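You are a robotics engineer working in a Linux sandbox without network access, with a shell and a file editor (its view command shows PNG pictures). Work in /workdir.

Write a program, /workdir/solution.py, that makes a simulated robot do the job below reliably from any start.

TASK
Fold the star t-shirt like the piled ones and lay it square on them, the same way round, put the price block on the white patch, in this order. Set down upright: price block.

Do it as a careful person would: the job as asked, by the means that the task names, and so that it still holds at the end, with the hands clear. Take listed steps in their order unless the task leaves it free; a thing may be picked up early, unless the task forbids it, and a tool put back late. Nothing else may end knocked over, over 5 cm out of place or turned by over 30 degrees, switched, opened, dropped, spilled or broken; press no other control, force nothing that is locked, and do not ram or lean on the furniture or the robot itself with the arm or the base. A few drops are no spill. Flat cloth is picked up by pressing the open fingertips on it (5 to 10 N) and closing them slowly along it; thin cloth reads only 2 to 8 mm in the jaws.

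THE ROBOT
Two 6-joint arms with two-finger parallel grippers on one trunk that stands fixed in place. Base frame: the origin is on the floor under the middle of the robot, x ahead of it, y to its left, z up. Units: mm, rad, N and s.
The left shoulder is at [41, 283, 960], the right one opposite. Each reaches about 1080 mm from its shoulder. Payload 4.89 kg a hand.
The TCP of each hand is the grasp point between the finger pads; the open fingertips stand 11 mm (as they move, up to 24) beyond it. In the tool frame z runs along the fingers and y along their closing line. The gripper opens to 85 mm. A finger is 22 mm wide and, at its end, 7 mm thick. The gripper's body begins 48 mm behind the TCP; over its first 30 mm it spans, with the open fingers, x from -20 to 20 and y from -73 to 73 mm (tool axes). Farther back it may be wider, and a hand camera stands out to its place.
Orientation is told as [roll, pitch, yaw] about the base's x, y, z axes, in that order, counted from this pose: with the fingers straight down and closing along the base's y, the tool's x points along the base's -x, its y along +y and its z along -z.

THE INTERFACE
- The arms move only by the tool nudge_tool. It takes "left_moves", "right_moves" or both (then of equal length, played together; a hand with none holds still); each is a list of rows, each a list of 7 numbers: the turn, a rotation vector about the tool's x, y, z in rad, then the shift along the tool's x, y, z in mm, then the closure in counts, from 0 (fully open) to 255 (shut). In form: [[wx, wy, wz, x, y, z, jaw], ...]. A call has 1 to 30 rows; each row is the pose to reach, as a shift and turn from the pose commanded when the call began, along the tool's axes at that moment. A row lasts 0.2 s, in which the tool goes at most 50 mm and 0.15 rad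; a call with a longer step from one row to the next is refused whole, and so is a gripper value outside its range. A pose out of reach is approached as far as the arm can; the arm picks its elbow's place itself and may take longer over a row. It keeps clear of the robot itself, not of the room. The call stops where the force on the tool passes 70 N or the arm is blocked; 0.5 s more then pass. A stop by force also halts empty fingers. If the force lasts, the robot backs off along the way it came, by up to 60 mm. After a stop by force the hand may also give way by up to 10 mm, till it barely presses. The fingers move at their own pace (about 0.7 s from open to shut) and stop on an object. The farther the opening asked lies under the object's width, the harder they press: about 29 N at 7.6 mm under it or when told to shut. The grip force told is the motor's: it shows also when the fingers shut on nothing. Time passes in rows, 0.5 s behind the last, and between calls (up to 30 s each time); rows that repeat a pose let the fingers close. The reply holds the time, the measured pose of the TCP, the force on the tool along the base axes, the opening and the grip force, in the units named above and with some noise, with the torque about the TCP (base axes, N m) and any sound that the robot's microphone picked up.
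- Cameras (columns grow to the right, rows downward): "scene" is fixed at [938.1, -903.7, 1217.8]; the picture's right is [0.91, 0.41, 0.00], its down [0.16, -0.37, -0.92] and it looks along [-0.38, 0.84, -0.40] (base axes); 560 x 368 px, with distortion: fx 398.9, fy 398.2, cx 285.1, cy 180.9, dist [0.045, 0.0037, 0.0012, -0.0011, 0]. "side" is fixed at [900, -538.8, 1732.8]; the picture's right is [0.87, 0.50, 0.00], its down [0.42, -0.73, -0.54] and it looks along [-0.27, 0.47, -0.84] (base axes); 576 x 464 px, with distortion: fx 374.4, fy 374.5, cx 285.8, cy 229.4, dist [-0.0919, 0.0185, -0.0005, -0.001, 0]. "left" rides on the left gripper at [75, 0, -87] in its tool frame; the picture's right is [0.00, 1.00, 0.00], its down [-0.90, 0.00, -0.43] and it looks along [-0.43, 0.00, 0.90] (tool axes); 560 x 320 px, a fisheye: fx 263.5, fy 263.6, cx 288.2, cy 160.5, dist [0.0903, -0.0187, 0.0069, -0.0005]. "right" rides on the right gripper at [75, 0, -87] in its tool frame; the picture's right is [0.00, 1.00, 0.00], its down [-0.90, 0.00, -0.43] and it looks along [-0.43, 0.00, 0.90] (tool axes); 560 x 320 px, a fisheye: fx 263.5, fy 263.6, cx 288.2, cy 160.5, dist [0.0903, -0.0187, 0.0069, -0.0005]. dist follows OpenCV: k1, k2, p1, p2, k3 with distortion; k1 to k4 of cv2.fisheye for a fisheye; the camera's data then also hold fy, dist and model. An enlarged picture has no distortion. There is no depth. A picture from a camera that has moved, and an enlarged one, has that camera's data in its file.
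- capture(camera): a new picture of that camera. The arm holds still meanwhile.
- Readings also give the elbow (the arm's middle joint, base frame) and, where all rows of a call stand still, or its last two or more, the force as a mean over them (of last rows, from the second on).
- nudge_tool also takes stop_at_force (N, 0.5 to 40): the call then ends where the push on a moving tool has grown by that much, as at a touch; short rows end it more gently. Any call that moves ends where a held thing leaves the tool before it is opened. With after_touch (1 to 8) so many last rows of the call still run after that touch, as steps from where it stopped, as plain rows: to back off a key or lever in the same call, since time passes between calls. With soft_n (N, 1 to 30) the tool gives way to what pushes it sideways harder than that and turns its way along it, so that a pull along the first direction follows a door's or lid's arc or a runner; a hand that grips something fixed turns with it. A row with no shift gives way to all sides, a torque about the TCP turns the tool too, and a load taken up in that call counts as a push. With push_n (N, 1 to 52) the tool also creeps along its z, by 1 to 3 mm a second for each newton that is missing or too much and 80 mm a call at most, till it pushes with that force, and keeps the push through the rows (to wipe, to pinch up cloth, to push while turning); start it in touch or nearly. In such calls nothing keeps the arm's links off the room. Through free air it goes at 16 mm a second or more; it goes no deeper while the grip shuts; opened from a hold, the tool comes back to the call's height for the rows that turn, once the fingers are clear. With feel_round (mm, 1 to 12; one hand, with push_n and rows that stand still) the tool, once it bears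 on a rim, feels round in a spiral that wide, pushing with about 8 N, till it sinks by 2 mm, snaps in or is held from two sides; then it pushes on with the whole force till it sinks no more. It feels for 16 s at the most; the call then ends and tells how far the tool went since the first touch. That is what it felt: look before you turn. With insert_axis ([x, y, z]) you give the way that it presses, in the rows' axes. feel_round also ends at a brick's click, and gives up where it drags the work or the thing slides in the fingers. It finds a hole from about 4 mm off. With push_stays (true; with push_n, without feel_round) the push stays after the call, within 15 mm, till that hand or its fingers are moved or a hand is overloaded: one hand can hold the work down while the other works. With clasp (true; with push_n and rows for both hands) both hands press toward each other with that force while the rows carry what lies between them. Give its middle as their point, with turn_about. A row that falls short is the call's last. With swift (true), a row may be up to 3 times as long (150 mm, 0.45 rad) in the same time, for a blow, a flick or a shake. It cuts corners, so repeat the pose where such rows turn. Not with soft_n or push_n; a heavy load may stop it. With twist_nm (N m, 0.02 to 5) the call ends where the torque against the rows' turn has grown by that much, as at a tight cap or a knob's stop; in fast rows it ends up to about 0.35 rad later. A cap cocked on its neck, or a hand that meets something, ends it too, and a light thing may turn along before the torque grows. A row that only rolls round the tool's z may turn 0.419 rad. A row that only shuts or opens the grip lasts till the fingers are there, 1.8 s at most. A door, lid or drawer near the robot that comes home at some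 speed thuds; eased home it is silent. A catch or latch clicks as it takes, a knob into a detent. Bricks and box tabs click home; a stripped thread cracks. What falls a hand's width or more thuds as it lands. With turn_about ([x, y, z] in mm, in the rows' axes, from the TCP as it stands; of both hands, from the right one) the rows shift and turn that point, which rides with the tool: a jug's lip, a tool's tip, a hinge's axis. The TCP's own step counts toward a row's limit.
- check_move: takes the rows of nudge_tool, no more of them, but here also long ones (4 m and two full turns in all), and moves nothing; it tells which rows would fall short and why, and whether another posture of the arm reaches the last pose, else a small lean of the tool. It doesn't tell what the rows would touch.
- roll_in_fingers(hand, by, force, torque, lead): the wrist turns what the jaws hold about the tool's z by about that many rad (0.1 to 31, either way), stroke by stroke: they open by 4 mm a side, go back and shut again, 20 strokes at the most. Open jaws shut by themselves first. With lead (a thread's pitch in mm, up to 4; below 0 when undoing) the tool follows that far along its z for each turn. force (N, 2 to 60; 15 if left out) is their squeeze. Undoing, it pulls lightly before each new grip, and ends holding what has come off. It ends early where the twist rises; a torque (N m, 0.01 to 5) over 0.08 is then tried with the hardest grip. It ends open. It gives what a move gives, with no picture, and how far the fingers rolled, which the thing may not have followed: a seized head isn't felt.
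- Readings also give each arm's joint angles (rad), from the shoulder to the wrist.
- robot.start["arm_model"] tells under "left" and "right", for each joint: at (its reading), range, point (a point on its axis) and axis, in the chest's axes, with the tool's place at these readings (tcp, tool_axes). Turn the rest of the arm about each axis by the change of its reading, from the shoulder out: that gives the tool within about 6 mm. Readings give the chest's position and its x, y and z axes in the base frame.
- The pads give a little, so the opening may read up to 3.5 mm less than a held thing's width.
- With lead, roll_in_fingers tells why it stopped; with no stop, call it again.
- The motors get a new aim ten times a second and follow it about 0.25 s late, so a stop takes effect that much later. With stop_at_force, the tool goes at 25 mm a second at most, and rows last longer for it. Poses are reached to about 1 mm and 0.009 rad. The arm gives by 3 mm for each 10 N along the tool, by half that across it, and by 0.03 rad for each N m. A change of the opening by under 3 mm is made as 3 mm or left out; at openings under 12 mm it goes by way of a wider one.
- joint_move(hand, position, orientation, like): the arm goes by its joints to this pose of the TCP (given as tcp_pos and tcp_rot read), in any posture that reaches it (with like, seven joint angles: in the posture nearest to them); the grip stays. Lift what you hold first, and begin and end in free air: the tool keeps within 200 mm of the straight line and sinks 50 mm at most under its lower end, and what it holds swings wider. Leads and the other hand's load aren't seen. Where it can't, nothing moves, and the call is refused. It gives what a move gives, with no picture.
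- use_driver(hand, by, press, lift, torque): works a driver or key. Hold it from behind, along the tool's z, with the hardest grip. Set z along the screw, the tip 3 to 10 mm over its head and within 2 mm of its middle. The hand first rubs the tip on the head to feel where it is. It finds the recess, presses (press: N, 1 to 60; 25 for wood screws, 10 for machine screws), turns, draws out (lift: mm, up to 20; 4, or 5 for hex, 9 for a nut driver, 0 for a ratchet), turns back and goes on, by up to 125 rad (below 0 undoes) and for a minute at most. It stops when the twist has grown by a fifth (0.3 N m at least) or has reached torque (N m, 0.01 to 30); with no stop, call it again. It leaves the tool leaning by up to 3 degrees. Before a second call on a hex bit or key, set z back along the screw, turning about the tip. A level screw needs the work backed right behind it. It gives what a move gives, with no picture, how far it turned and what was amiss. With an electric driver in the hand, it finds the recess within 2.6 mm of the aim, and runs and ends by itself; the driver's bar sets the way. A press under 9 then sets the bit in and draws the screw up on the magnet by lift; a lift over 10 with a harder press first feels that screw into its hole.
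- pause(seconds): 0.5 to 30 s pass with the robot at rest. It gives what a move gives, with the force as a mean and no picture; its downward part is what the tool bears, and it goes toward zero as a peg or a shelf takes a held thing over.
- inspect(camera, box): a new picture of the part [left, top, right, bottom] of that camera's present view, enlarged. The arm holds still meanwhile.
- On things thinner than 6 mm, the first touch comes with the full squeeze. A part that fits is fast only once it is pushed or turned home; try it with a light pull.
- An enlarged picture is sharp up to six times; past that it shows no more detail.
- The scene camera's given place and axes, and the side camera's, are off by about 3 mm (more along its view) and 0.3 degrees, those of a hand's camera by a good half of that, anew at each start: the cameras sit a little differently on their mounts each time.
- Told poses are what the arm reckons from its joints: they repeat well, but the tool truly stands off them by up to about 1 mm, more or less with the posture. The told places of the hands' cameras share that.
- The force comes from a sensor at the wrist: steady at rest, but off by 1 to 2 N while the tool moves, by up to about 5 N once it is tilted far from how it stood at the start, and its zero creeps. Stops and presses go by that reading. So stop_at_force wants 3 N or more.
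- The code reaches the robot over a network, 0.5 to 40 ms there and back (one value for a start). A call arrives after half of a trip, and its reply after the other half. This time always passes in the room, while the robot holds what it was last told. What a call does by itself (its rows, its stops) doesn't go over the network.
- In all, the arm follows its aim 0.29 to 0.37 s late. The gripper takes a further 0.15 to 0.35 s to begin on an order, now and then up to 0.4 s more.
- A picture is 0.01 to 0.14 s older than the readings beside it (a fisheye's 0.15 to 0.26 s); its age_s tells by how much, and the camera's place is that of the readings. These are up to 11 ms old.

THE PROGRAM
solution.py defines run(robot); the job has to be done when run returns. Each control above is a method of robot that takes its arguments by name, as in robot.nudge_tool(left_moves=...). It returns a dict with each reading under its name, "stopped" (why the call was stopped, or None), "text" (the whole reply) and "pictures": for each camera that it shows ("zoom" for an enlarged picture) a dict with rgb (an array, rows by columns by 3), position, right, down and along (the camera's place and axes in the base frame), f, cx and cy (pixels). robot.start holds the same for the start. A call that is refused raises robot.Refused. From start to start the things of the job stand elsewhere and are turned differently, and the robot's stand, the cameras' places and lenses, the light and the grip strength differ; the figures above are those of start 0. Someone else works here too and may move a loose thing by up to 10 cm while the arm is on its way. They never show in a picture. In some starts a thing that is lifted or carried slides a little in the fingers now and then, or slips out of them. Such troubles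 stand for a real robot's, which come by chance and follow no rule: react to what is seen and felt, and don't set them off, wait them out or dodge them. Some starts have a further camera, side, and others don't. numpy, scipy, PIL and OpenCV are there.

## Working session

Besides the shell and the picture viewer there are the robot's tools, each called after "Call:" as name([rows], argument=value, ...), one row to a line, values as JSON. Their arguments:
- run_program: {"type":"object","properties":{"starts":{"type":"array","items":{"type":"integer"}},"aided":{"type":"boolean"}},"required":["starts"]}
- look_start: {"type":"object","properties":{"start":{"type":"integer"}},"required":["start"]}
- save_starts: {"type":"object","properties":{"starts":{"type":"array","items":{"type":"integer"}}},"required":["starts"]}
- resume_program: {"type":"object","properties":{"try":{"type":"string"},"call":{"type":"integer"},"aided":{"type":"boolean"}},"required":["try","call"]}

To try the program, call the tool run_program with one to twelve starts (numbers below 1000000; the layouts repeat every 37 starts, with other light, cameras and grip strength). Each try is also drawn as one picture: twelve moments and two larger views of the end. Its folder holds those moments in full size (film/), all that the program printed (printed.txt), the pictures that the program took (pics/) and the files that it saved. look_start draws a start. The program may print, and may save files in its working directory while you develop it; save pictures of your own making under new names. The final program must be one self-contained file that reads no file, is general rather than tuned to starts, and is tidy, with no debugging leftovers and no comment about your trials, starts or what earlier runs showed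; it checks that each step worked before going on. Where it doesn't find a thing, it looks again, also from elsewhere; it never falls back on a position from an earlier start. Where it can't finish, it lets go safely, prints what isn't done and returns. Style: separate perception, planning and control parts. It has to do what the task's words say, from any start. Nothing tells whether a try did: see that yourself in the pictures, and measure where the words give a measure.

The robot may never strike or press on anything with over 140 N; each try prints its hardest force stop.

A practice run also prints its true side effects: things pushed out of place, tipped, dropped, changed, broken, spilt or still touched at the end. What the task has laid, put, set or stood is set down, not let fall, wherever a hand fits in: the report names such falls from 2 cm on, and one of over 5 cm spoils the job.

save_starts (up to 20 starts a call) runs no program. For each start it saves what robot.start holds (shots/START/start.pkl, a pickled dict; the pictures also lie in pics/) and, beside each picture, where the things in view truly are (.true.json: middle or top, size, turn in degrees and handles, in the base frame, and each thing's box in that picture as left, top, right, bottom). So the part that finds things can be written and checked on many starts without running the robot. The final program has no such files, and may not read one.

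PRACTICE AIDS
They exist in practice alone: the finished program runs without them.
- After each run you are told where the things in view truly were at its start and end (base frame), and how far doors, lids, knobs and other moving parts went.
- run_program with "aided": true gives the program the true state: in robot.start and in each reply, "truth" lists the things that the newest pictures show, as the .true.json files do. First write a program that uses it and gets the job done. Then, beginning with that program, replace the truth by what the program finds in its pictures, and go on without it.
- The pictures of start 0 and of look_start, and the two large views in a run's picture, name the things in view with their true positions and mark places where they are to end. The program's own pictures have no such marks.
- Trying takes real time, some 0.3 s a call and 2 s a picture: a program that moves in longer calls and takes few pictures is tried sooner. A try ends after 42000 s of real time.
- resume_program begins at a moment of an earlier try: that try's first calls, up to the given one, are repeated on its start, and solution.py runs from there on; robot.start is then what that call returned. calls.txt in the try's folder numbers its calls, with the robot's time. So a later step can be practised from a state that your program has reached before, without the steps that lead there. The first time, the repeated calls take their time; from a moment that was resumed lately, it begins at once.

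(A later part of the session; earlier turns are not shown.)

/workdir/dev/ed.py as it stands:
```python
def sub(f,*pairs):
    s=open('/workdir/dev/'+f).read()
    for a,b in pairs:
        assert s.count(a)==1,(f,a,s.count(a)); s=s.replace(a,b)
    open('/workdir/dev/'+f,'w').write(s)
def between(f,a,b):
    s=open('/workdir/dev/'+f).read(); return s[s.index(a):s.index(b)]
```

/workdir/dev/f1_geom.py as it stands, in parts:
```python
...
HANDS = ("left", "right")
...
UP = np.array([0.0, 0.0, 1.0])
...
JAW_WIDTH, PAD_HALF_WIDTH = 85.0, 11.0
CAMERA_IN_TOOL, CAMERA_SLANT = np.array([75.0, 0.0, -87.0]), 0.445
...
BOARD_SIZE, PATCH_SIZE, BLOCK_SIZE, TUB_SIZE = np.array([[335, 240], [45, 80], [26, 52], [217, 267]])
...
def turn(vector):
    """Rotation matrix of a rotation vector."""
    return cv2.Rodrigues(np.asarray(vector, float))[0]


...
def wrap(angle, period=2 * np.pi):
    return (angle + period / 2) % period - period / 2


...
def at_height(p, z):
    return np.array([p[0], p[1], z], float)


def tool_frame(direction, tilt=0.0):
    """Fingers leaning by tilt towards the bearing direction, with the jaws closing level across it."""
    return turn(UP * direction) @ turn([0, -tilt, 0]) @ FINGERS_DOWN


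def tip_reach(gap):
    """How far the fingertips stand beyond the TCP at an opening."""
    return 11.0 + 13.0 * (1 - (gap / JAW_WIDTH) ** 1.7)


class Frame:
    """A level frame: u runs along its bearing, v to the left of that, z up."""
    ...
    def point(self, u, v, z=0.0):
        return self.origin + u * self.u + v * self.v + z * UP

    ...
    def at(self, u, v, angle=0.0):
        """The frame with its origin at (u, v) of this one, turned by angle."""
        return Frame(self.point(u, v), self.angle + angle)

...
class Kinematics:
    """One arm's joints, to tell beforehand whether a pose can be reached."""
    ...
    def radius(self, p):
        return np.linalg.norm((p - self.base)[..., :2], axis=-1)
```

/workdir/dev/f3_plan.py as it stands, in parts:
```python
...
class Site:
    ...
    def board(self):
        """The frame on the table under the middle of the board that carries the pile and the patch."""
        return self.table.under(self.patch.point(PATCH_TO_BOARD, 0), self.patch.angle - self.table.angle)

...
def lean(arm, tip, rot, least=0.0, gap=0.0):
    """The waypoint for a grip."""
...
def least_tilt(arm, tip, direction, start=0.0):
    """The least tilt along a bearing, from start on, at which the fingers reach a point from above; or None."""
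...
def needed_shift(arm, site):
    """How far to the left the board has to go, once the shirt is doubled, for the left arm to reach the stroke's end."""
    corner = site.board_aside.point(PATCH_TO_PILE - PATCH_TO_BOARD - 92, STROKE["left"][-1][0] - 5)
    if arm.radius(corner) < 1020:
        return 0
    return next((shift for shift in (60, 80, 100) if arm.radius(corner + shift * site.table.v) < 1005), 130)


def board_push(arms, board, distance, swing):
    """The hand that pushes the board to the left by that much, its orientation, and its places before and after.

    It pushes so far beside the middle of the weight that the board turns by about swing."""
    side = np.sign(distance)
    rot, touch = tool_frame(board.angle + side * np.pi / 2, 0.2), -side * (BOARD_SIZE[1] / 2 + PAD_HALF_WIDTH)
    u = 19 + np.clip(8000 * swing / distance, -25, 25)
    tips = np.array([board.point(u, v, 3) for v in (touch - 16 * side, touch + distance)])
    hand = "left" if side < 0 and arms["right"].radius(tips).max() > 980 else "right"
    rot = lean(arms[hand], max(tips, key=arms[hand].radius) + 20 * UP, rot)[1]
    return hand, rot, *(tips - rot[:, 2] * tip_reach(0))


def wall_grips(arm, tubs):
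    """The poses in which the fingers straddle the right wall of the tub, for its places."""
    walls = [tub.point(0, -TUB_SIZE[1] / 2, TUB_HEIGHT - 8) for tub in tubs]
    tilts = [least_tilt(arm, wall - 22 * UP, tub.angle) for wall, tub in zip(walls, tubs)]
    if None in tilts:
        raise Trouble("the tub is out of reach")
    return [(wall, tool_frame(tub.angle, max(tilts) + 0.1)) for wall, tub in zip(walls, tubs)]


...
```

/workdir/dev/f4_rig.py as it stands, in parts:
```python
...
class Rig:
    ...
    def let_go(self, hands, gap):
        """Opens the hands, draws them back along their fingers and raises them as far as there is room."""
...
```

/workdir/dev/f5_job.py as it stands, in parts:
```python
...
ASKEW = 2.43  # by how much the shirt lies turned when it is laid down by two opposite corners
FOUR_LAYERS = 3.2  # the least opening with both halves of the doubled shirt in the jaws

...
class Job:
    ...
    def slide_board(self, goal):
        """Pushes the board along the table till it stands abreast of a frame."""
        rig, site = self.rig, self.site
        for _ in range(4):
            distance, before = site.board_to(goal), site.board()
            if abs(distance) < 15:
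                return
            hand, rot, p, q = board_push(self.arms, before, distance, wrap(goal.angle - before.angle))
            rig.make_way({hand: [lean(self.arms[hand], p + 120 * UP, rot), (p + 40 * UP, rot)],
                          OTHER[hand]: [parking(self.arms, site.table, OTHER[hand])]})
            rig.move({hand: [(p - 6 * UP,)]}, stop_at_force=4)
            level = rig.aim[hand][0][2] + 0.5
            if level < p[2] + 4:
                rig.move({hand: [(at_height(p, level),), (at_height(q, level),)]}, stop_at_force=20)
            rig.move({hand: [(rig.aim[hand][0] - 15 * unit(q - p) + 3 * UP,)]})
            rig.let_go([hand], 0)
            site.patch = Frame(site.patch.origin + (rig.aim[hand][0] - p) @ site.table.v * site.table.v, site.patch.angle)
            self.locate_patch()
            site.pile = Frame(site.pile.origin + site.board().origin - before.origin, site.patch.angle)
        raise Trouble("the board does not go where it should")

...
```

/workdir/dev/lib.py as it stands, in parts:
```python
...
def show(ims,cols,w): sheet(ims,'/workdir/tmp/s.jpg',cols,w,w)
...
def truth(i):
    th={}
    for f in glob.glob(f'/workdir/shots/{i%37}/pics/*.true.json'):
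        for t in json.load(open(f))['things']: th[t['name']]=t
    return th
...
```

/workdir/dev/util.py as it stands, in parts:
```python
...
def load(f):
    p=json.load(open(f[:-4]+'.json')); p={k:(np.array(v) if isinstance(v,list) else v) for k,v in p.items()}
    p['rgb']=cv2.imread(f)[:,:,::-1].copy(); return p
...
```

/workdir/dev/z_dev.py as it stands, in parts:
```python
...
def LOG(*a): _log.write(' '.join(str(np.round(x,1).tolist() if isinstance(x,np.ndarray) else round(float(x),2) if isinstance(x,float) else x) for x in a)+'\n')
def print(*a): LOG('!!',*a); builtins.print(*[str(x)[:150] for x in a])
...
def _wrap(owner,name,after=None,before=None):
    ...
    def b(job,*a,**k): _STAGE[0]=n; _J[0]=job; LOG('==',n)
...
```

```bash
cd /workdir; cat dev/f1_geom.py; cat tmp/t_size.py tmp/t_size2.py dev/lib.py; nproc; uptime
```

```text
"""Folds the star t-shirt onto the pile, then sets the price block on the white patch.

The tub is slid aside to make room. The shirt is passed from hand to hand by its lowest tips till
the hands hold two opposite corners, laid down askew, taken by a shoulder and the hem corner below
it, and spread chest up. It is doubled at the waist, pinched on the line of one side fold, and laid
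on the pile in a to-and-fro stroke that turns both sides under, and its folds are pressed flat.
Where an arm's reach needs it, the board with the pile is pushed along the table meanwhile.
The board and the tub go back to their places before the block is set on the patch.

Lengths are in mm and angles in rad. A bearing is an angle about the vertical, from the base's x.
"""
import cv2
import numpy as np
from scipy import ndimage, optimize
from scipy.spatial.transform import Rotation

HANDS = ("left", "right")
OTHER = {"left": "right", "right": "left"}
SIDE = {"left": 1, "right": -1}
UP = np.array([0.0, 0.0, 1.0])
FINGERS_DOWN = np.diag([-1.0, 1.0, -1.0])
JAW_WIDTH, PAD_HALF_WIDTH = 85.0, 11.0
CAMERA_IN_TOOL, CAMERA_SLANT = np.array([75.0, 0.0, -87.0]), 0.445

# Sizes of the things, along u and v of their frames, and their heights.
BOARD_SIZE, PATCH_SIZE, BLOCK_SIZE, TUB_SIZE = np.array([[335, 240], [45, 80], [26, 52], [217, 267]])
BOARD_HEIGHT, BLOCK_HEIGHT, TUB_HEIGHT = 8.0, 30.0, 80.0
PATCH_TO_BOARD, PATCH_TO_PILE = 137.0, 170.0

# The shirt's frame lies midway between the collar's tips, with u towards the collar.
# Half of its outline runs from the middle of the neck round to the middle of the hem.
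HALF_OUTLINE = [(-13, 0), (-10, 28), (0, 54), (-15, 73), (-25, 100), (-51, 155), (-68, 185), (-113, 253),
                (-198, 201), (-187, 163), (-440, 159), (-440, 0)]
NECK, CUFF, HEM = 1, 8, 11
SHIRT_LENGTH, SHIRT_HALF_WIDTH, STAR_DEPTH, STAR_RADIUS, STAR_AREA = 440.0, 160.0, 161.0, 57.0, 4000.0


class Trouble(Exception):
    """A step did not work out."""


# --------------------------------------------------------------------------
# Geometry
# --------------------------------------------------------------------------

def unit(v):
    return np.asarray(v, float) / (np.linalg.norm(v) + 1e-12)


def dist(a, b):
    return float(np.linalg.norm(np.subtract(a, b)))


def turn(vector):
    """Rotation matrix of a rotation vector."""
    return cv2.Rodrigues(np.asarray(vector, float))[0]


def rotvec(matrix):
    return Rotation.from_matrix(matrix).as_rotvec()


def wrap(angle, period=2 * np.pi):
    return (angle + period / 2) % period - period / 2


def bearing(v):
    return float(np.arctan2(v[1], v[0]))


def heading(angle):
    return np.array([np.cos(angle), np.sin(angle), 0.0])


def at_height(p, z):
    return np.array([p[0], p[1], z], float)


def tool_frame(direction, tilt=0.0):
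    """Fingers leaning by tilt towards the bearing direction, with the jaws closing level across it."""
    return turn(UP * direction) @ turn([0, -tilt, 0]) @ FINGERS_DOWN


def tip_reach(gap):
    """How far the fingertips stand beyond the TCP at an opening."""
    return 11.0 + 13.0 * (1 - (gap / JAW_WIDTH) ** 1.7)


class Frame:
    """A level frame: u runs along its bearing, v to the left of that, z up."""

    def __init__(self, origin, angle):
        self.origin, self.angle = np.array(origin, float), float(angle)
        self.u, self.v = heading(angle), heading(angle + np.pi / 2)

    def point(self, u, v, z=0.0):
        return self.origin + u * self.u + v * self.v + z * UP

    def local(self, p):
        d = np.asarray(p, float) - self.origin
        return np.stack([d @ self.u, d @ self.v], -1)

    def at(self, u, v, angle=0.0):
        """The frame with its origin at (u, v) of this one, turned by angle."""
        return Frame(self.point(u, v), self.angle + angle)

    def under(self, p, angle=0.0):
        return self.at(*self.local(p), angle)

    def beyond(self, p, size):
        """How far points lie outside a rectangle of that size about the origin; below zero inside it."""
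        return (np.abs(self.local(p)) - size / 2).max(-1)


class Kinematics:
    """One arm's joints, to tell beforehand whether a pose can be reached."""

    JOINTS = [0, 1, 3, 4, 5, 6]

    def __init__(self, model, chest):
        self.rest = np.array(model["at"])[self.JOINTS]
        self.limits = np.array(model["range"])[self.JOINTS] + [0.08, -0.08]
        self.limits[2, 0] = 0.25  # the elbow stays a little bent
        self.points = np.array(model["point"])[self.JOINTS] + chest
        self.axes = np.array([unit(a) for a in model["axis"]])[self.JOINTS]
        self.tcp = np.array(model["tcp"]) + chest
        self.tool = Rotation.from_matrix(np.array(model["tool_axes"]).T).as_matrix()
        self.base = self.points[0]

    def forward(self, q):
        rot, shift, points, axes = np.eye(3), np.zeros(3), [], []
        for point, axis, angle in zip(self.points, self.axes, q - self.rest):
            points.append(rot @ point + shift)
            axes.append(rot @ axis)
            step = turn(axis * angle)
            shift = rot @ (point - step @ point) + shift
            rot = rot @ step
        return rot @ self.tcp + shift, rot @ self.tool, np.array(points), np.array(axes)

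    def solve(self, p, rot):
        """Joint angles for a pose, or None."""
        q = self.rest.copy()
        for _ in range(40):
            now, now_rot, points, axes = self.forward(q)
            error = np.r_[(p - now) / 300, cv2.Rodrigues(rot @ now_rot.T)[0].ravel()]
            if np.abs(error).max() < 2e-3:
                return q
            jac = np.vstack([np.cross(axes, now - points).T / 300, axes.T])
            step = jac.T @ np.linalg.solve(jac @ jac.T + 1e-3 * np.eye(6), error)
            q = np.clip(q + step * min(1, 0.5 / np.abs(step).max()), *self.limits.T)
        return None

    def reaches(self, p, rot):
        """Whether a pose can be reached with a little to spare."""
        return self.solve(p + 6 * heading(self.outward(p)), rot) is not None

    def outward(self, p):
        """Bearing from the arm's base to a point."""
        return bearing(p - self.base)

    def radius(self, p):
        return np.linalg.norm((p - self.base)[..., :2], axis=-1)
import sys; sys.path.insert(0,'/workdir/dev')
from lib import *
for run in sys.argv[1].split(','):
  for dd in sorted(glob.glob(f'/workdir/runs/{run}_*')):
    for f in sorted(glob.glob(dd+'/d/*_piled.pkl')):
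        d=LD(f); P=d['frame']; t=d['truth']
        v=TopView(d['pic'],P,(-160,160),(-140,140),10,1.0); s=Silhouette(v); rim=s.rim_in(P)
        w=[np.ptp(rim[np.abs(rim[:,0]-u)<6,1]) for u in(-80,-40,0,40,70)]
        c=np.array(t['corners']) if t else None
        print(dd[-4:],int(dd[-4:])%37,'cam',np.r_[P.local(d['pic']['position']),d['pic']['position'][2]-P.origin[2]].round(),'Pz',round(P.origin[2]),'lo',rim.min(0).round(),'hi',rim.max(0).round(),'size',np.ptp(rim,axis=0).round(),'w',np.round(w).astype(int), 'cz',(c[:,2]-790).round() if t else '')
print(t)
import sys; sys.path.insert(0,'/workdir/dev')
from lib import *
ims=[]; L=[];R=[]
for run in sys.argv[1].split(','):
  for dd in sorted(glob.glob(f'/workdir/runs/{run}_*')):
    for f in sorted(glob.glob(dd+'/d/*_piled.pkl'))[-1:]:
        d=LD(f); P=d['frame']
        v=TopView(d['pic'],P,(-160,160),(-140,140),10,1.0); rim=Silhouette(v).rim_in(P)
        cut=[rim[np.abs(rim[:,0]-u)<6,1] for u in(-80,-40,0,40,70)]; L.append([c.max() for c in cut]); R.append([c.min() for c in cut])
        im=bgr(rectify(d['pic'],P,(-150,150),(-135,135),10,1.0),dd[-4:]); cv2.rectangle(im,(135-95,150-115),(135+95,150+115),(0,0,255),1); ims.append(im)
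print(np.median(L,0).round(),np.std(L,0).round(),np.median(R,0).round(),np.std(R,0).round())
show(ims,6,270)
import pickle,glob,os,sys,json
import numpy as np,cv2
sys.path.insert(0,'/workdir/dev')
for f in('f1_geom.py','f2_see.py','f3_plan.py'): exec(open('/workdir/dev/'+f).read())
from sheet import sheet
def unpack(x):
    if isinstance(x,dict):
        if set(x)=={'origin','angle'}: return Frame(x['origin'],x['angle'])
        return {k:(cv2.imdecode(np.frombuffer(v,np.uint8),1) if k=='rgb' else unpack(v)) for k,v in x.items()}
    if isinstance(x,list): return [unpack(v) for v in x]
    return x
def LD(f): return unpack(pickle.load(open(f,'rb')))
def G(run,tag): return sorted(glob.glob(f'/workdir/runs/{run}/d/*_{tag}.pkl'),key=lambda f:(f.split('/')[3][:3],int(f.split('start')[1].split('/')[0].split('_')[0]),f))
def name(f): return f.split('/')[3].replace('_start','/')+' '+os.path.basename(f)[:-4]
def bgr(p,txt=None):
    im=np.ascontiguousarray((p['rgb'] if isinstance(p,dict) else p)[:,:,::-1])
    if txt: cv2.putText(im,txt,(3,13),0,0.42,(0,255,255),1)
    return im
def rectify(pic,T,ur,vr,z,res=1.5):
    U,V=np.meshgrid(np.arange(ur[1],ur[0],-res),np.arange(vr[1],vr[0],-res),indexing='ij')
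    q=project(pic,T.origin+U[...,None]*T.u+V[...,None]*T.v+UP*z).astype(np.float32)
    return cv2.remap(pic['rgb'],q[...,0],q[...,1],cv2.INTER_LINEAR)
def show(ims,cols,w): sheet(ims,'/workdir/tmp/s.jpg',cols,w,w)
def view_of(d):
    m=np.array([-20,20]); return TopView(d['pic'],d['frame'],d['ur']+m,d['vr']+m,d['z'],d['step'])
def truth(i):
    th={}
    for f in glob.glob(f'/workdir/shots/{i%37}/pics/*.true.json'):
        for t in json.load(open(f))['things']: th[t['name']]=t
    return th
def tile(f,w,gamma=1.0):
    d=LD(f)
    if 'frame' in d:
        m=np.array([-20,20]); ur,vr=d['ur']+m,d['vr']+m
        im=rectify(d['pic'],d['frame'],ur,vr,d['z'],max(vr[1]-vr[0],(ur[1]-ur[0])/1.0)/w)
    else:
        im=(d['pic'] if 'pic' in d else d['pics'][-1])['rgb']; k=min(w/im.shape[1],0.88*w/im.shape[0]); im=cv2.resize(im,None,fx=k,fy=k,interpolation=cv2.INTER_AREA)
    return bgr(im,name(f)[4:])
2
 22:28:30 up 10:50,  0 users,  load average: 0.07, 0.06, 0.01
```

```bash
cd /workdir/dev; mkdir -p old7; cp f[1-5]_*.py old7/; cat > /tmp/e.py <<'EOF'
import sys; sys.path.insert(0,'/workdir/dev')
from ed import *
s=open('f3_plan.py').read()
a=s.index('def board_push'); b=s.index('def wall_grips')
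s=s[:a]+'''def board_push(arms, board, distance, swing):
    """The hand that pushes the board to the left by that much, turning it by swing, and its waypoints before and after.

    Two spread fingertips guide the board. Where the arm has to lean, it pushes with shut ones, so far beside
    the middle of the weight that the board turns by about swing."""
    side = np.sign(distance)
    touch = -side * (BOARD_SIZE[1] / 2 + PAD_HALF_WIDTH)
    tips = np.array([board.point(19, touch - 16 * side, 3), board.at(0, 0, swing).point(19, touch + distance, 3)])
    hand = "left" if side < 0 and arms["right"].radius(tips).max() > 980 else "right"
    farthest = max(tips, key=arms[hand].radius) + 20 * UP
    rot = lean(arms[hand], farthest, tool_frame(board.angle + side * np.pi / 2, 0.2))[1]
    if abs(rot[2, 1]) < 0.02:
        gap, rots = 70, (rot, turn(UP * swing) @ rot)
    else:
        gap, rots = 0, (rot, rot)
        tips = [board.point(19 + np.clip(8000 * swing / distance, -25, 25), v, 3) for v in (touch - 16 * side, touch + distance)]
    return hand, *((tip - rot[:, 2] * tip_reach(gap), rot, gap) for tip, rot in zip(tips, rots))


'''+s[b:]
open('f3_plan.py','w').write(s)
sub('f5_job.py',
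("hand, rot, p, q = board_push(self.arms, before, distance, wrap(goal.angle - before.angle))",
 "hand, (p, rot, gap), (q, end_rot, _) = board_push(self.arms, before, distance, wrap(goal.angle - before.angle))"),
("[lean(self.arms[hand], p + 120 * UP, rot), (p + 40 * UP, rot)]","[lean(self.arms[hand], p + 120 * UP, rot, gap=gap), (p + 40 * UP, rot)]"),
("(at_height(q, level),)]}, stop_at_force=20)","(at_height(q, level), end_rot)]}, stop_at_force=20)"),
("rig.let_go([hand], 0)","rig.let_go([hand], gap)"),
("FOUR_LAYERS = 3.2 ","FOUR_LAYERS = 3.05 "))
EOF
python3 /tmp/e.py; cat > x5.py <<'EOF'

def EXPERIMENT():
    def fold(job):
        site=job.site; shift=needed_shift(job.arms['left'],site); LOG('shift',shift)
        for _ in range(2):
            job.slide_board(site.board_aside)
            job.slide_board(site.board_aside.at(0,shift))
    Job.fold_shirt=fold
    Job.slide_tub=lambda job,goal:None
    _wrap(_G,'board_push',lambda r,*a:LOG('push',r[0],r[1][2],a[2],float(np.degrees(a[3]))))
EOF
./build.sh f1_geom.py f2_see.py f3_plan.py f4_rig.py f5_job.py z_dev.py x5.py; cd ..; cat dev/fake2.py; grep -m1 -B1 "== make_room" runs/032_start3647/log.txt; grep -B3 "== make_room" runs/032_start3647/log.txt | cut -c1-60
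```

```text
built
"""kinematic stub for the final structure"""
import sys,os,json,glob,numpy as np
_a=sys.argv; sys.argv=sys.argv[:1]
src=open('/workdir/dev/fake.py').read(); exec(src[:src.index('def hook(s)')].replace("exec(open('/workdir/dev/p1_geom.py').read())","exec(open('/workdir/dev/f1_geom.py').read())"))
def truth(i):
    th={}
    for f in glob.glob(f'/workdir/shots/{i%37}/pics/*.true.json'):
        for t in json.load(open(f))['things']: th[t['name']]=t
    return th
class Robot(Fake):
    def check_move(s,left_moves=None,right_moves=None):
        f=lambda m:m and [x for a,b in zip([[0]*7]+m[:-1],m) for x in((np.array(a)+b)/2,b)]
        return Fake.check_move(s,f(left_moves),f(right_moves))
    def nudge_tool(s,left_moves=None,right_moves=None,**o):
        k={'push_n':1} if 'push_n' in o else {}
        stop=None
        if o.get('stop_at_force')==4 and s.ns['_STAGE'][0] in('slide_board','survey'):
            h='right' if right_moves else 'left'; m=right_moves or left_moves; p,R=s.pose[h]; g=85*(1-m[0][6]/255); dz=p[2]+R[2,2]*s.ns['tip_reach'](g)-11*abs(R[2,0])-740
            s.pose[h]=(p-[0,0,dz],R); m[:]=[[0]*6+m[0][6:]]; stop='touch'
        r=Fake.nudge_tool(s,left_moves,right_moves,**k); s.st['right_wrist_force']=r['right_wrist_force']=[0,0,5 if k else 0]
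        if s.ns['_STAGE'][0]=='place_block' and r['right_finger_gap']<5: s.st['right_finger_gap']=r['right_finger_gap']=26
        if s.ns['_STAGE'][0]=='take_corners' and r['left_finger_gap']<5: s.st['left_finger_gap']=r['left_finger_gap']=2.5
        r['text']=''; r['stopped']=stop; return r
for i in map(int,_a[1:]):
    d=f'/workdir/tmp/fake/{os.environ.get("STAR","x")}_start{i}'; os.makedirs(d,exist_ok=True); os.chdir(d)
    ns={}; exec(compile(open('/workdir/solution.py').read(),'solution.py','exec'),ns)
    ns['SAVE']=lambda *a,**k:None; ns['print']=ns['LOG']
    F=ns['Frame']; th=truth(i); pa=th['white patch']; B=F(pa['top'],np.radians(pa['yaw']+90)); A=np.pi/4 if abs(B.angle)>0.5 else 0
    T=F([*pa['top'][:2],740],A).at(-60,0); J=ns['_J']
    tub=th.get('white tub') or dict(centre=th['blue star t-shirt']['centre'],yaw=np.degrees(A)-90+(i*17%50-25)); home=F([*tub['centre'][:2],740],A+wrap(np.radians(tub['yaw']+90)-A,np.pi))
    cnt={}
    def n(k): cnt[k]=cnt.get(k,0)+1; return cnt[k]
    ns['find_board']=lambda pics:(F(B.origin-[0,0,4],B.angle),35)
    ns['Rig'].feel_height0=ns['Rig'].feel_height; ns['Rig'].feel_height=lambda r,h,p:(r.feel_height0(h,p),740.)[1]
    ns['find_edge']=lambda v:T.at(0,300) if n('e')==1 else T.at(200,865,-np.pi/2)
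    P=F(B.point(169,-5,40),B.angle); SH=[0]; ns['find_pile']=lambda v:(P.at(0,SH[0]),np.array([220,184]),P.at(117,SH[0]))
    _bp=ns['board_push']
    def bp(a,b,d,w): SH[0]+=d; r=_bp(a,b,d,w); ns['LOG']('tilts push',round(d),round(float(np.arccos(-r[1][2,2])),2),r[0][0]); return r
    ns['board_push']=bp
    ns['find_tub']=lambda v:[home,J[0].site.tub_aside() if J[0].site.tub_home else 0][n('t') in(2,3)]
    ns['find_patch']=lambda v:B.at(0,SH[0])
    b=th['price block']; blk=F([*b['centre'][:2],740],A+wrap(np.radians(b['yaw']+90)-A,np.pi))
    BL=[blk]; ns['find_block']=lambda v:BL[0] if BL[0] is blk else B.at(0,SH[0]+BL[0]); _mb=ns['Job'].move_block
    def mb(j,b,spot): _mb(j,b,spot); BL[0]=B.local(spot.origin)[1]-SH[0]
    ns['Job'].move_block=mb
    ns['misfit']=lambda v,s:5.0 if n('m')>int(os.environ.get('REDO',0)) else 40.
    ns['lowest_tip']=lambda pics,top,fl,sl:top-[0,0,270 if (n('h')-1)//2%2==0 else 440]+[10,10,0]
    def star(v,about): return v.frame.under(J[0].site.table.point(150,165),about-v.frame.angle) if ns['_STAGE'][0] in('double_up','lay_flat') else G[0].at(224,0)
    G=[None]; _h=ns['half_lay']
    _d=ns['Job'].double_up
    def du(j,sh): f=_d(j,sh); G[0]=T.under(f.origin,f.angle-T.angle).at(0,-8); ns['LOG']('tilts fold',T.local(f.origin).round(),round(f.angle-T.angle+np.pi/2,2)); return f
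    ns['Job'].double_up=du; ns['find_star']=star
    class Sil:
        def __init__(s,v,within=True): s.view=v; s.area=25000 if n('s')==1 else 0
        def middle(s): return J[0].site.tub.origin
        def fit(s,shape,about):
            l,r=J[0].rig.tip('left'),ENDS[0]; phi=bearing(l-r)-np.pi/2-T.angle
            return T.under((l+r)/2,phi).at(-180,-135,np.radians(-139)),(1.0 if n('f')%2 else 0.5)
        def rim_in(s,f):
            lo=-435 if ns['_STAGE'][0]=='double_up' else -224; t=np.linspace(0,1,120)
            return np.vstack([np.c_[lo*t,t*0+158],np.c_[lo*t,t*0-140],np.c_[t*0+lo,-140+298*t],np.c_[t*0-5,-140+298*t]])
    ns['star_share']=lambda s:float(os.environ.get('STAR',1)); ns['Silhouette']=Sil; ENDS=[None]; _l=ns['Rig'].let_go
    def lg(r,hs,gap): ENDS[0]=r.tip('right'); return _l(r,hs,gap)
    ns['Rig'].let_go=lg
    import time; t0=time.time(); r=Robot(i,ns); ns.pop('EXPERIMENT',0); ns['PASSES']=1+int(os.environ.get('REDO',0)); ns['run'](r)
    log=open('log.txt').read().split('\n')
    print(i,'t',r.st['t'],'cpu',round(time.time()-t0),'bad',len(r.bad),r.bad[:3],[l[6:] for l in log if l.startswith('tilts')],[l for l in log if 'Not done' in l or 'anew' in l or l.startswith('The')],'\n'.join(log[-6:]) if any('Traceback' in l for l in log) else '',flush=True)
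seek the tub ([870, 273, 741], -23.5)
== make_room
seek the white patch ([710, -328, 749], 1.1)
   t=22.4 r=31 n=8 l:[740, 328, 1244] F[0.4, -0.1, -0.3] gap
seek the tub ([870, 273, 741], -23.5)
== make_room
```

```bash
cd /workdir; sed -i "s/np.arccos(-r\[1\]\[2,2\])),2),r\[0\]\[0\])/np.arccos(-r[1][1][2,2])),2),r[0][0],r[1][2])/" dev/fake2.py; (python3 dev/fake2.py $(seq 0 18) > /tmp/a.txt 2>&1 & python3 dev/fake2.py $(seq 19 36) > /tmp/b.txt 2>&1; wait); cat /tmp/a.txt /tmp/b.txt | sed "s/\"{[^}]*}\",\? \?//g" | cut -c1-200
```

```text
0 t 204.3 cpu 3 bad 0 [] ['fold [186.0, 440.0] 0.0', ] [] 
1 t 222.8 cpu 5 bad 1 [(152.4, 'near', 13)] ['fold [186.0, 520.0] 0.0', 'push 130 0.2 r 70', 'push -130 0.2 r 0'] [] 
2 t 204.8 cpu 3 bad 1 [(143.0, 'near', 15)] ['fold [186.0, 440.0] 0.0', ] [] 
3 t 224.1 cpu 4 bad 0 [] ['fold [186.0, 440.0] 0.0', 'push 60 0.2 r 70', 'push -60 0.2 r 70'] [] 
4 t 224.0 cpu 4 bad 3 [(150.7, 'near', 13), (153.2, 'near', -12), (154.7, 'near', 8)] ['fold [186.0, 480.0] 0.0', 'push 80 0.2 r 70', 'push -80 0.2 r 70'] [] 
5 t 203.0 cpu 4 bad 0 [] ['fold [186.0, 440.0] 0.0', ] [] 
6 t 204.0 cpu 3 bad 0 [] ['fold [186.0, 440.0] 0.0', ] [] 
7 t 204.5 cpu 4 bad 0 [] ['fold [186.0, 440.0] 0.0', ] [] 
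8 t 47.7 cpu 1 bad 0 [] [] ['Not done: folding the shirt, as the right arm does not reach enough of the table.', 'Not done: placing the price block, which comes after the shirt.'] 
9 t 203.8 cpu 3 bad 1 [(133.7, 'near', 14)] ['fold [186.0, 440.0] 0.0', ] [] 
10 t 202.4 cpu 3 bad 0 [] ['fold [186.0, 440.0] 0.0', ] [] 
11 t 205.8 cpu 3 bad 0 [] ['fold [186.0, 440.0] 0.0', ] [] 
12 t 246.0 cpu 5 bad 1 [(138.4, 'near', 15)] ['push -150 0.2 l 70', 'fold [186.0, 290.0] 0.0', 'push 150 0.2 r 70'] [] 
13 t 201.0 cpu 4 bad 2 [(103.6, 'near', 13), (141.2, 'near', 12)] ['fold [186.0, 440.0] 0.0', ] [] 
14 t 223.8 cpu 5 bad 0 [] ['fold [186.0, 520.0] 0.0', 'push 130 0.2 r 70', 'push -130 0.22 r 0'] [] 
15 t 225.6 cpu 4 bad 1 [(153.4, 'near', 0)] ['fold [186.0, 440.0] 0.0', 'push 60 0.2 r 70', 'push -60 0.2 r 70'] [] 
16 t 205.2 cpu 3 bad 0 [] ['fold [186.0, 440.0] 0.0', ] [] 
17 t 204.8 cpu 3 bad 0 [] ['fold [186.0, 440.0] 0.0', ] [] 
18 t 200.8 cpu 8 bad 1 [(95.4, 'near', 2)] ['fold [186.0, 439.0] -0.15', ] [] 
19 t 204.0 cpu 4 bad 2 [(108.7, 'near', 14), (111.8, 'near', 14)] ['fold [186.0, 440.0] 0.0', ] [] 
20 t 222.6 cpu 4 bad 1 [(152.6, 'near', 10)] ['fold [186.0, 480.0] 0.0', 'push 100 0.2 r 70', 'push -100 0.2 r 70'] [] 
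21 t 223.5 cpu 4 bad 1 [(152.6, 'near', 5)] ['fold [186.0, 520.0] 0.0', 'push 130 0.2 r 70', 'push -130 0.2 r 70'] [] 
22 t 224.3 cpu 4 bad 2 [(105.2, 'near', 15), (152.6, 'near', 9)] ['fold [186.0, 480.0] 0.0', 'push 80 0.2 r 70', 'push -80 0.18 r 0'] [] 
23 t 206.4 cpu 3 bad 0 [] ['fold [186.0, 440.0] 0.0', ] [] 
24 t 224.4 cpu 4 bad 1 [(153.0, 'near', 12)] ['fold [186.0, 480.0] 0.0', 'push 100 0.2 r 70', 'push -100 0.18 r 0'] [] 
25 t 205.0 cpu 4 bad 0 [] ['fold [186.0, 440.0] 0.0', ] [] 
26 t 225.5 cpu 4 bad 1 [(153.0, 'near', 1)] ['fold [186.0, 440.0] 0.0', 'push 60 0.2 r 70', 'push -60 0.2 r 70'] [] 
27 t 204.6 cpu 3 bad 0 [] ['fold [186.0, 440.0] 0.0', ] [] 
28 t 208.6 cpu 3 bad 2 [(101.8, 'near', 10), (109.0, 'near', 12)] ['fold [186.0, 440.0] 0.0', ] [] 
29 t 222.6 cpu 5 bad 0 [] ['fold [186.0, 480.0] 0.0', 'push 100 0.2 r 70', 'push -100 0.24 r 0'] [] 
30 t 224.6 cpu 4 bad 0 [] ['fold [186.0, 440.0] 0.0', 'push 60 0.2 r 70', 'push -60 0.2 r 70'] [] 
31 t 203.2 cpu 3 bad 0 [] ['fold [186.0, 440.0] 0.0', ] [] 
32 t 47.1 cpu 1 bad 0 [] [] ['Not done: folding the shirt, as the right arm does not reach enough of the table.', 'Not done: placing the price block, which comes after the shirt.'] 
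33 t 204.0 cpu 3 bad 0 [] ['fold [186.0, 440.0] 0.0', ] [] 
34 t 221.4 cpu 5 bad 0 [] ['fold [186.0, 480.0] 0.0', 'push 100 0.2 r 70', 'push -100 0.31 r 0'] [] 
35 t 204.7 cpu 3 bad 0 [] ['fold [186.0, 440.0] 0.0', ] [] 
36 t 220.8 cpu 5 bad 0 [] ['fold [186.0, 480.0] 0.0', 'push 100 0.2 r 70', 'push -100 0.24 r 0'] [] 
```

Call:
run_program(starts=[3664,3684,3675,3697], aided=true)

```text
start 3664: the program ran to its end; ended at 128 s after 98 calls; force stops 0; side effects: none; picture: runs/033_start3664/film.png
truly, at the start (base frame, mm): blue star t-shirt middle [900.0, 373.0, 778.0], its own corners (two of the hem, then the upper outer ends) [[835.0, 352.0, 746.0], [888.0, 369.0, 745.0], [957.0, 293.0, 745.0], [818.0, 432.0, 749.0]], the middle of its top edge [986.0, 397.0, 745.0], 21% lying open; price block middle [833.0, -511.0, 755.0], turned 90.0 degrees; white patch top [748.0, -326.0, 748.0], turned -89.0 degrees
truly, at the end (base frame, mm): blue star t-shirt middle [900.0, 373.0, 778.0], its own corners (two of the hem, then the upper outer ends) [[835.0, 352.0, 746.0], [888.0, 369.0, 745.0], [957.0, 293.0, 745.0], [818.0, 432.0, 749.0]], the middle of its top edge [986.0, 397.0, 745.0], 21% lying open; price block middle [710.0, -304.0, 763.0], turned 83.0 degrees; white patch top [709.0, -303.0, 748.0], turned -97.0 degrees; folded blue t-shirt middle [880.0, -328.0, 779.0], turned -95.0 degrees; black stall board middle [846.0, -319.0, 744.0], turned -97.0 degrees; folded blue t-shirt middle [890.0, -330.0, 758.0], turned -98.0 degrees; white tub middle [895.0, 368.0, 780.0], turned -72.0 degrees

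start 3684: the program ran to its end; ended at 131 s after 98 calls; force stops 0; side effects: none; picture: runs/033_start3684/film.png
truly, at the start (base frame, mm): blue star t-shirt middle [879.0, 273.0, 778.0], its own corners (two of the hem, then the upper outer ends) [[816.0, 301.0, 746.0], [867.0, 278.0, 745.0], [867.0, 176.0, 745.0], [857.0, 372.0, 749.0]], the middle of its top edge [958.0, 234.0, 745.0], 21% lying open; price block middle [795.0, -500.0, 755.0], turned 81.0 degrees; white patch top [706.0, -330.0, 748.0], turned -89.0 degrees; white tub middle [871.0, 273.0, 780.0], turned -114.0 degrees
truly, at the end (base frame, mm): blue star t-shirt middle [879.0, 273.0, 778.0], its own corners (two of the hem, then the upper outer ends) [[816.0, 301.0, 746.0], [867.0, 278.0, 745.0], [867.0, 176.0, 745.0], [857.0, 372.0, 749.0]], the middle of its top edge [958.0, 234.0, 745.0], 21% lying open; price block middle [708.0, -334.0, 763.0], turned 91.0 degrees; white patch top [707.0, -332.0, 748.0], turned -89.0 degrees; folded blue t-shirt middle [879.0, -333.0, 779.0], turned -87.0 degrees; black stall board middle [844.0, -329.0, 744.0], turned -89.0 degrees; white tub middle [871.0, 273.0, 780.0], turned -114.0 degrees; folded blue t-shirt middle [890.0, -327.0, 758.0], turned -90.0 degrees

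start 3675: the program ran to its end; ended at 114 s after 98 calls; force stops 0; side effects: none; picture: runs/033_start3675/film.png
truly, at the start (base frame, mm): blue star t-shirt middle [784.0, 744.0, 778.0], its own corners (two of the hem, then the upper outer ends) [[718.0, 726.0, 746.0], [772.0, 740.0, 745.0], [837.0, 661.0, 745.0], [706.0, 808.0, 749.0]], the middle of its top edge [871.0, 764.0, 745.0], 21% lying open; price block middle [754.0, -101.0, 755.0], turned 71.0 degrees; white patch top [660.0, 117.0, 748.0], turned -91.0 degrees; black stall board middle [797.0, 114.0, 744.0], turned -91.0 degrees; folded blue t-shirt middle [832.0, 108.0, 779.0], turned -90.0 degrees
truly, at the end (base frame, mm): blue star t-shirt middle [784.0, 744.0, 778.0], its own corners (two of the hem, then the upper outer ends) [[718.0, 726.0, 746.0], [772.0, 740.0, 745.0], [837.0, 661.0, 745.0], [706.0, 808.0, 749.0]], the middle of its top edge [871.0, 764.0, 745.0], 21% lying open; price block middle [655.0, 116.0, 763.0], turned 88.0 degrees; white patch top [658.0, 114.0, 748.0], turned -92.0 degrees; white tub middle [779.0, 739.0, 780.0], turned -74.0 degrees; folded blue t-shirt middle [830.0, 104.0, 779.0], turned -91.0 degrees; black stall board middle [795.0, 110.0, 744.0], turned -92.0 degrees; folded blue t-shirt middle [840.0, 107.0, 758.0], turned -93.0 degrees; purple dotty washi roll middle [769.0, -328.0, 747.0], turned -48.0 degrees; teal dotty washi roll middle [849.0, -328.0, 747.0], turned -122.0 degrees

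start 3697: the program ran to its end; ended at 124 s after 98 calls; force stops 0; side effects: none; picture: runs/033_start3697/film.png
truly, at the start (base frame, mm): blue star t-shirt middle [932.0, 425.0, 778.0], its own corners (two of the hem, then the upper outer ends) [[863.0, 422.0, 746.0], [919.0, 424.0, 745.0], [964.0, 332.0, 745.0], [870.0, 504.0, 749.0]], the middle of its top edge [1021.0, 424.0, 745.0], 21% lying open; price block middle [776.0, -417.0, 755.0], turned 89.0 degrees; white patch top [762.0, -220.0, 748.0], turned -90.0 degrees; white tub middle [926.0, 421.0, 780.0], turned -88.0 degrees
truly, at the end (base frame, mm): blue star t-shirt middle [932.0, 425.0, 778.0], its own corners (two of the hem, then the upper outer ends) [[863.0, 422.0, 746.0], [919.0, 424.0, 745.0], [964.0, 332.0, 745.0], [870.0, 504.0, 749.0]], the middle of its top edge [1021.0, 424.0, 745.0], 21% lying open; price block middle [745.0, -223.0, 763.0], turned 88.0 degrees; white patch top [746.0, -220.0, 748.0], turned -91.0 degrees; folded blue t-shirt middle [919.0, -229.0, 779.0], turned -90.0 degrees; black stall board middle [884.0, -224.0, 744.0], turned -91.0 degrees; white tub middle [926.0, 421.0, 780.0], turned -88.0 degrees; folded blue t-shirt middle [929.0, -226.0, 758.0], turned -93.0 degrees
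```

```bash
cd /workdir; for r in runs/033_start*; do echo $r $(grep -h "^push\|seek the white patch\|!!" $r/log.txt | sed 's/seek the white patch//' | sed 's/, /,/g'); done; grep -A6 "^push" runs/033_start3664/log.txt | cut -c1-120 | sed -n 8,16p;  grep -A6 "^push" runs/033_start3684/log.txt | cut -c1-120 | sed -n 1,16p
```

```text
runs/033_start3664 ([748,-325,749],1.0) push right 70 130.0 0.0 ([746,-195,749],0.7) push right 0 -129.81 0.27 ([725,-290,749],-11.7) push right 70 123.88 12.67 ([724,-196,749],-0.2) push right 0 -127.5 1.13 ([709,-302,749],-7.1) ([709,-303,749],-6.5)
runs/033_start3675 ([658,115,748],-1.8) ([658,115,748],-1.3) push left 70 -151.41 -0.59 ([652,-36,748],-1.8) push right 70 151.14 0.0 ([656,113,748],-1.3) ([656,114,748],-1.8)
runs/033_start3684 ([708,-331,748],0.9) push right 70 129.99 0.0 ([704,-202,748],1.2) push right 70 -129.78 -0.27 ([707,-332,748],0.6) push right 70 131.89 0.32 ([705,-202,748],1.2) push right 70 -130.18 -0.27 ([709,-332,748],0.6) ([709,-332,748],1.2)
runs/033_start3697 ([761,-224,749],-0.5) push right 70 99.99 0.0 ([763,-127,749],-1.1) push right 0 -95.28 0.59 ([750,-209,749],-7.1) push right 70 100.59 6.65 ([749,-129,749],-0.2) push right 0 -95.98 -0.27 ([746,-224,749],-1.7) ([746,-225,749],-2.2)
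--
push right 0 -129.81 0.27
   t=45.4 r=41 n=15 l:[696, 311, 982] F[0.3, 0.0, 0.2] gap 85.1 r:[898, -42, 807] F[0.0, 0.8, 0.3] gap 0.0  
   t=48.0 r=42 n=1 r:[898, -42, 766] F[-0.6, 0.1, 0.5] gap 0.0 stopped in row 1 (right hand): the force on the tool chan
   t=54.6 r=51 n=5 r:[898, -188, 767] F[-0.3, 2.2, 0.9] gap 0.0  
   t=55.5 r=52 n=1 r:[898, -174, 769] F[-0.6, 0.6, 0.0] gap 0.0  
   t=57.9 r=53 n=9 r:[892, -168, 903] F[-0.5, 0.1, -0.7] gap 0.0  
   t=61.3 r=56 n=14 l:[696, 310, 982] F[0.1, -0.1, 0.3] gap 85.1 r:[781, -320, 947] F[-0.5, 0.2, 0.6] gap 84.8  
--
push right 70 129.99 0.0
   t=27.1 r=23 n=13 l:[650, 308, 981] F[0.1, 0.0, 0.3] gap 85.1 r:[866, -479, 798] F[-0.2, -0.3, 0.5] gap 70.3  
   t=29.6 r=24 n=1 r:[866, -478, 758] F[-0.2, -0.3, 1.9] gap 70.3 stopped in row 1 (right hand): the force on the tool c
   t=36.3 r=32 n=5 r:[863, -333, 759] F[-0.9, -3.1, 0.6] gap 70.3  
   t=37.1 r=33 n=1 r:[864, -348, 762] F[-0.2, -0.2, 0.2] gap 70.3  
   t=39.6 r=34 n=9 r:[864, -353, 887] F[-0.4, -0.2, 0.1] gap 70.3  
   t=43.0 r=36 n=14 l:[650, 308, 981] F[0.0, -0.4, 0.6] gap 85.1 r:[740, -206, 946] F[0.3, -0.3, 0.5] gap 85.1  
--
push right 70 -129.78 -0.27
   t=46.6 r=39 n=14 l:[650, 308, 981] F[-0.2, -0.6, 0.6] gap 85.1 r:[856, -48, 798] F[0.0, 0.0, 0.8] gap 71.1  
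   t=49.2 r=40 n=1 r:[856, -48, 758] F[-0.2, 0.8, 3.7] gap 67.6 stopped in row 1 (right hand): the force on the tool cha
   t=55.9 r=48 n=5 r:[859, -194, 759] F[-1.0, 2.9, 0.5] gap 67.6  
   t=56.7 r=49 n=1 r:[860, -180, 761] F[-0.3, 0.2, 0.5] gap 67.6  
   t=59.1 r=50 n=9 r:[859, -174, 886] F[0.3, 0.2, 0.3] gap 70.3  
   t=62.6 r=52 n=14 l:[650, 308, 981] F[0.6, -0.4, 0.7] gap 85.1 r:[738, -326, 946] F[0.3, 0.4, -0.1] gap 85.1  
--
```

```bash
cd /workdir; cat > tmp/t_push.py <<'EOF'
import sys; sys.path.insert(0,'/workdir/dev')
from lib import *
for i,ds in [(1,130),(14,130),(22,80),(24,100),(29,100),(34,100),(36,100),(34,130),(29,130),(12,-150)]:
    st=pickle.load(open(f'/workdir/shots/{i}/start.pkl','rb')); ch=np.array(st['chest position'])
    arms={h:Kinematics(st['arm_model'][h],ch) for h in HANDS}
    pa=truth(i)['white patch']; B=Frame([*pa['top'][:2],740],np.radians(pa['yaw']+90)).at(137,0)
    for b,d in((B,ds),(B.at(0,ds),-ds)):
        side=np.sign(d); touch=-side*131; out=[]
        for u in(19,5):
            for h in HANDS:
                ts=[least_tilt(arms[h],b.point(u,v,3),b.angle+side*np.pi/2,0.2) for v in(touch-16*side,touch+d)]
                out.append(f"{u}{h[0]}:"+','.join('-' if t is None else f'{t:.2f}' for t in ts))
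        print(i,d,*out)
EOF
python3 tmp/t_push.py
```

```text
1 130 19l:-,- 19r:0.20,0.20 5l:-,- 5r:0.20,0.20
1 -130 19l:0.45,- 19r:-0.10,0.20 5l:0.35,- 5r:0.00,0.20
14 130 19l:-,- 19r:0.20,0.20 5l:-,- 5r:0.20,0.20
14 -130 19l:0.30,- 19r:-0.35,0.20 5l:0.20,0.90 5r:-0.20,0.20
22 80 19l:-,- 19r:0.20,0.20 5l:-,- 5r:0.20,0.20
22 -80 19l:0.20,0.50 19r:0.10,0.20 5l:0.20,0.40 5r:0.20,0.20
24 100 19l:-,- 19r:0.20,0.20 5l:-,- 5r:0.20,0.20
24 -100 19l:0.20,0.55 19r:0.05,0.20 5l:0.20,0.45 5r:0.15,0.20
29 100 19l:-,- 19r:0.20,0.20 5l:-,- 5r:0.20,0.20
29 -100 19l:0.35,0.90 19r:-0.40,0.00 5l:0.20,0.65 5r:-0.30,0.15
34 100 19l:-,- 19r:0.20,0.20 5l:-,- 5r:0.20,0.20
34 -100 19l:0.35,1.00 19r:-0.55,-0.15 5l:0.25,0.70 5r:-0.45,0.00
36 100 19l:-,- 19r:0.20,0.20 5l:-,- 5r:0.20,0.20
36 -100 19l:0.35,- 19r:-0.40,0.00 5l:0.25,0.70 5r:-0.30,0.15
34 130 19l:-,- 19r:0.20,0.20 5l:-,- 5r:0.20,0.20
34 -130 19l:0.25,1.00 19r:-0.70,-0.15 5l:0.20,0.70 5r:-0.55,0.00
29 130 19l:-,- 19r:0.20,0.20 5l:-,- 5r:0.20,0.20
29 -130 19l:0.25,0.90 19r:-0.55,0.00 5l:0.20,0.65 5r:-0.40,0.15
12 -150 19l:0.20,0.20 19r:-,-0.05 5l:0.20,0.20 5r:-0.65,0.00
12 150 19l:-0.35,0.20 19r:0.20,0.20 5l:-0.30,0.20 5r:0.20,0.20
```

```bash
cd /workdir; for s in 3627 3640 3647 3646 3629 3635; do echo $s $(grep -h "seek the tub\|table's end" runs/032_start$s/log.txt | sed 's/seek the//'); awk '/== lay_on_pile/{f=1} f' runs/032_start$s/log.txt | grep -m1 " n=3 " | cut -c1-90; done; ls runs/032_start3627/film; python3 - <<'EOF'
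import sys; sys.path.insert(0,'/workdir/dev')
from lib import *
for t in(0.3,0.6,-0.6): print(t,tool_frame(0,t)@CAMERA_IN_TOOL)
fs=sorted(glob.glob('/workdir/runs/032_start3627/film/*.png'))[7:10]
show([cv2.imread(f) for f in fs],1,1100)
EOF
```

```text
3627 table's end ([937, 558, 741], -89.6) tub ([898, 368, 741], 18.2) tub ([897, 484, 741], 0.1)
   t=184.2 r=2950 n=3 l:[797, 239, 768] F[0.4, -0.3, 12.3] gap 34.4 r:[790, 53, 765] F[-0.
3640 table's end ([932, 608, 741], -89.5) tub ([902, 326, 741], 12.1) tub ([898, 534, 741], 1.1) tub ([898, 534, 741], 1.1) tub ([902, 326, 741], 12.1)
   t=181.7 r=2480 n=3 l:[792, 236, 769] F[-1.0, -0.4, 9.5] gap 34.0 r:[781, 50, 766] F[-0.
3647 table's end ([888, 557, 741], -89.8) tub ([870, 273, 741], -23.5) tub ([869, 483, 741], -0.4) tub ([871, 483, 741], 0.5) tub ([868, 271, 741], -23.5)
   t=179.6 r=3053 n=3 l:[739, 195, 768] F[-1.7, -1.5, 11.6] gap 34.6 r:[741, 10, 766] F[0.
3646 table's end ([880, 608, 740], -89.6) tub ([810, 403, 740], -6.2) tub ([832, 533, 740], 1.0) tub ([832, 533, 740], 1.0) tub ([810, 401, 740], -6.2)
   t=174.9 r=2502 n=3 l:[739, 205, 768] F[-3.0, -1.6, 11.1] gap 34.4 r:[730, 18, 766] F[-1
3629 table's end ([836, 609, 740], -89.7) tub ([876, 381, 740], 7.2) tub ([856, 535, 740], 0.0) tub ([856, 535, 740], 0.0) tub ([878, 381, 740], 6.3)
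   t=176.9 r=2692 n=3 l:[690, 171, 768] F[-2.8, -3.6, 9.5] gap 34.7 r:[690, -12, 766] F[0.
3635 table's end ([742, 560, 740], -90.1) tub ([667, 294, 740], -12.5) tub ([693, 486, 740], -0.4) tub ([693, 486, 740], 0.4) tub ([665, 294, 740], -12.5)
   t=161.5 r=2718 n=3 l:[597, 118, 768] F[2.5, 3.1, 11.6] gap 33.9 r:[587, -69, 765] F[-1.
00_0s.png
01_19s.png
02_37s.png
03_59s.png
04_78s.png
05_96s.png
06_118s.png
07_147s.png
08_178s.png
09_215s.png
10_259s.png
11_290s.png
0.3 [-97.36049466   0.          60.95025905]
0.6 [-111.0240663     0.           29.45601299]
-0.6 [-12.77627593   0.         114.152384  ]
```

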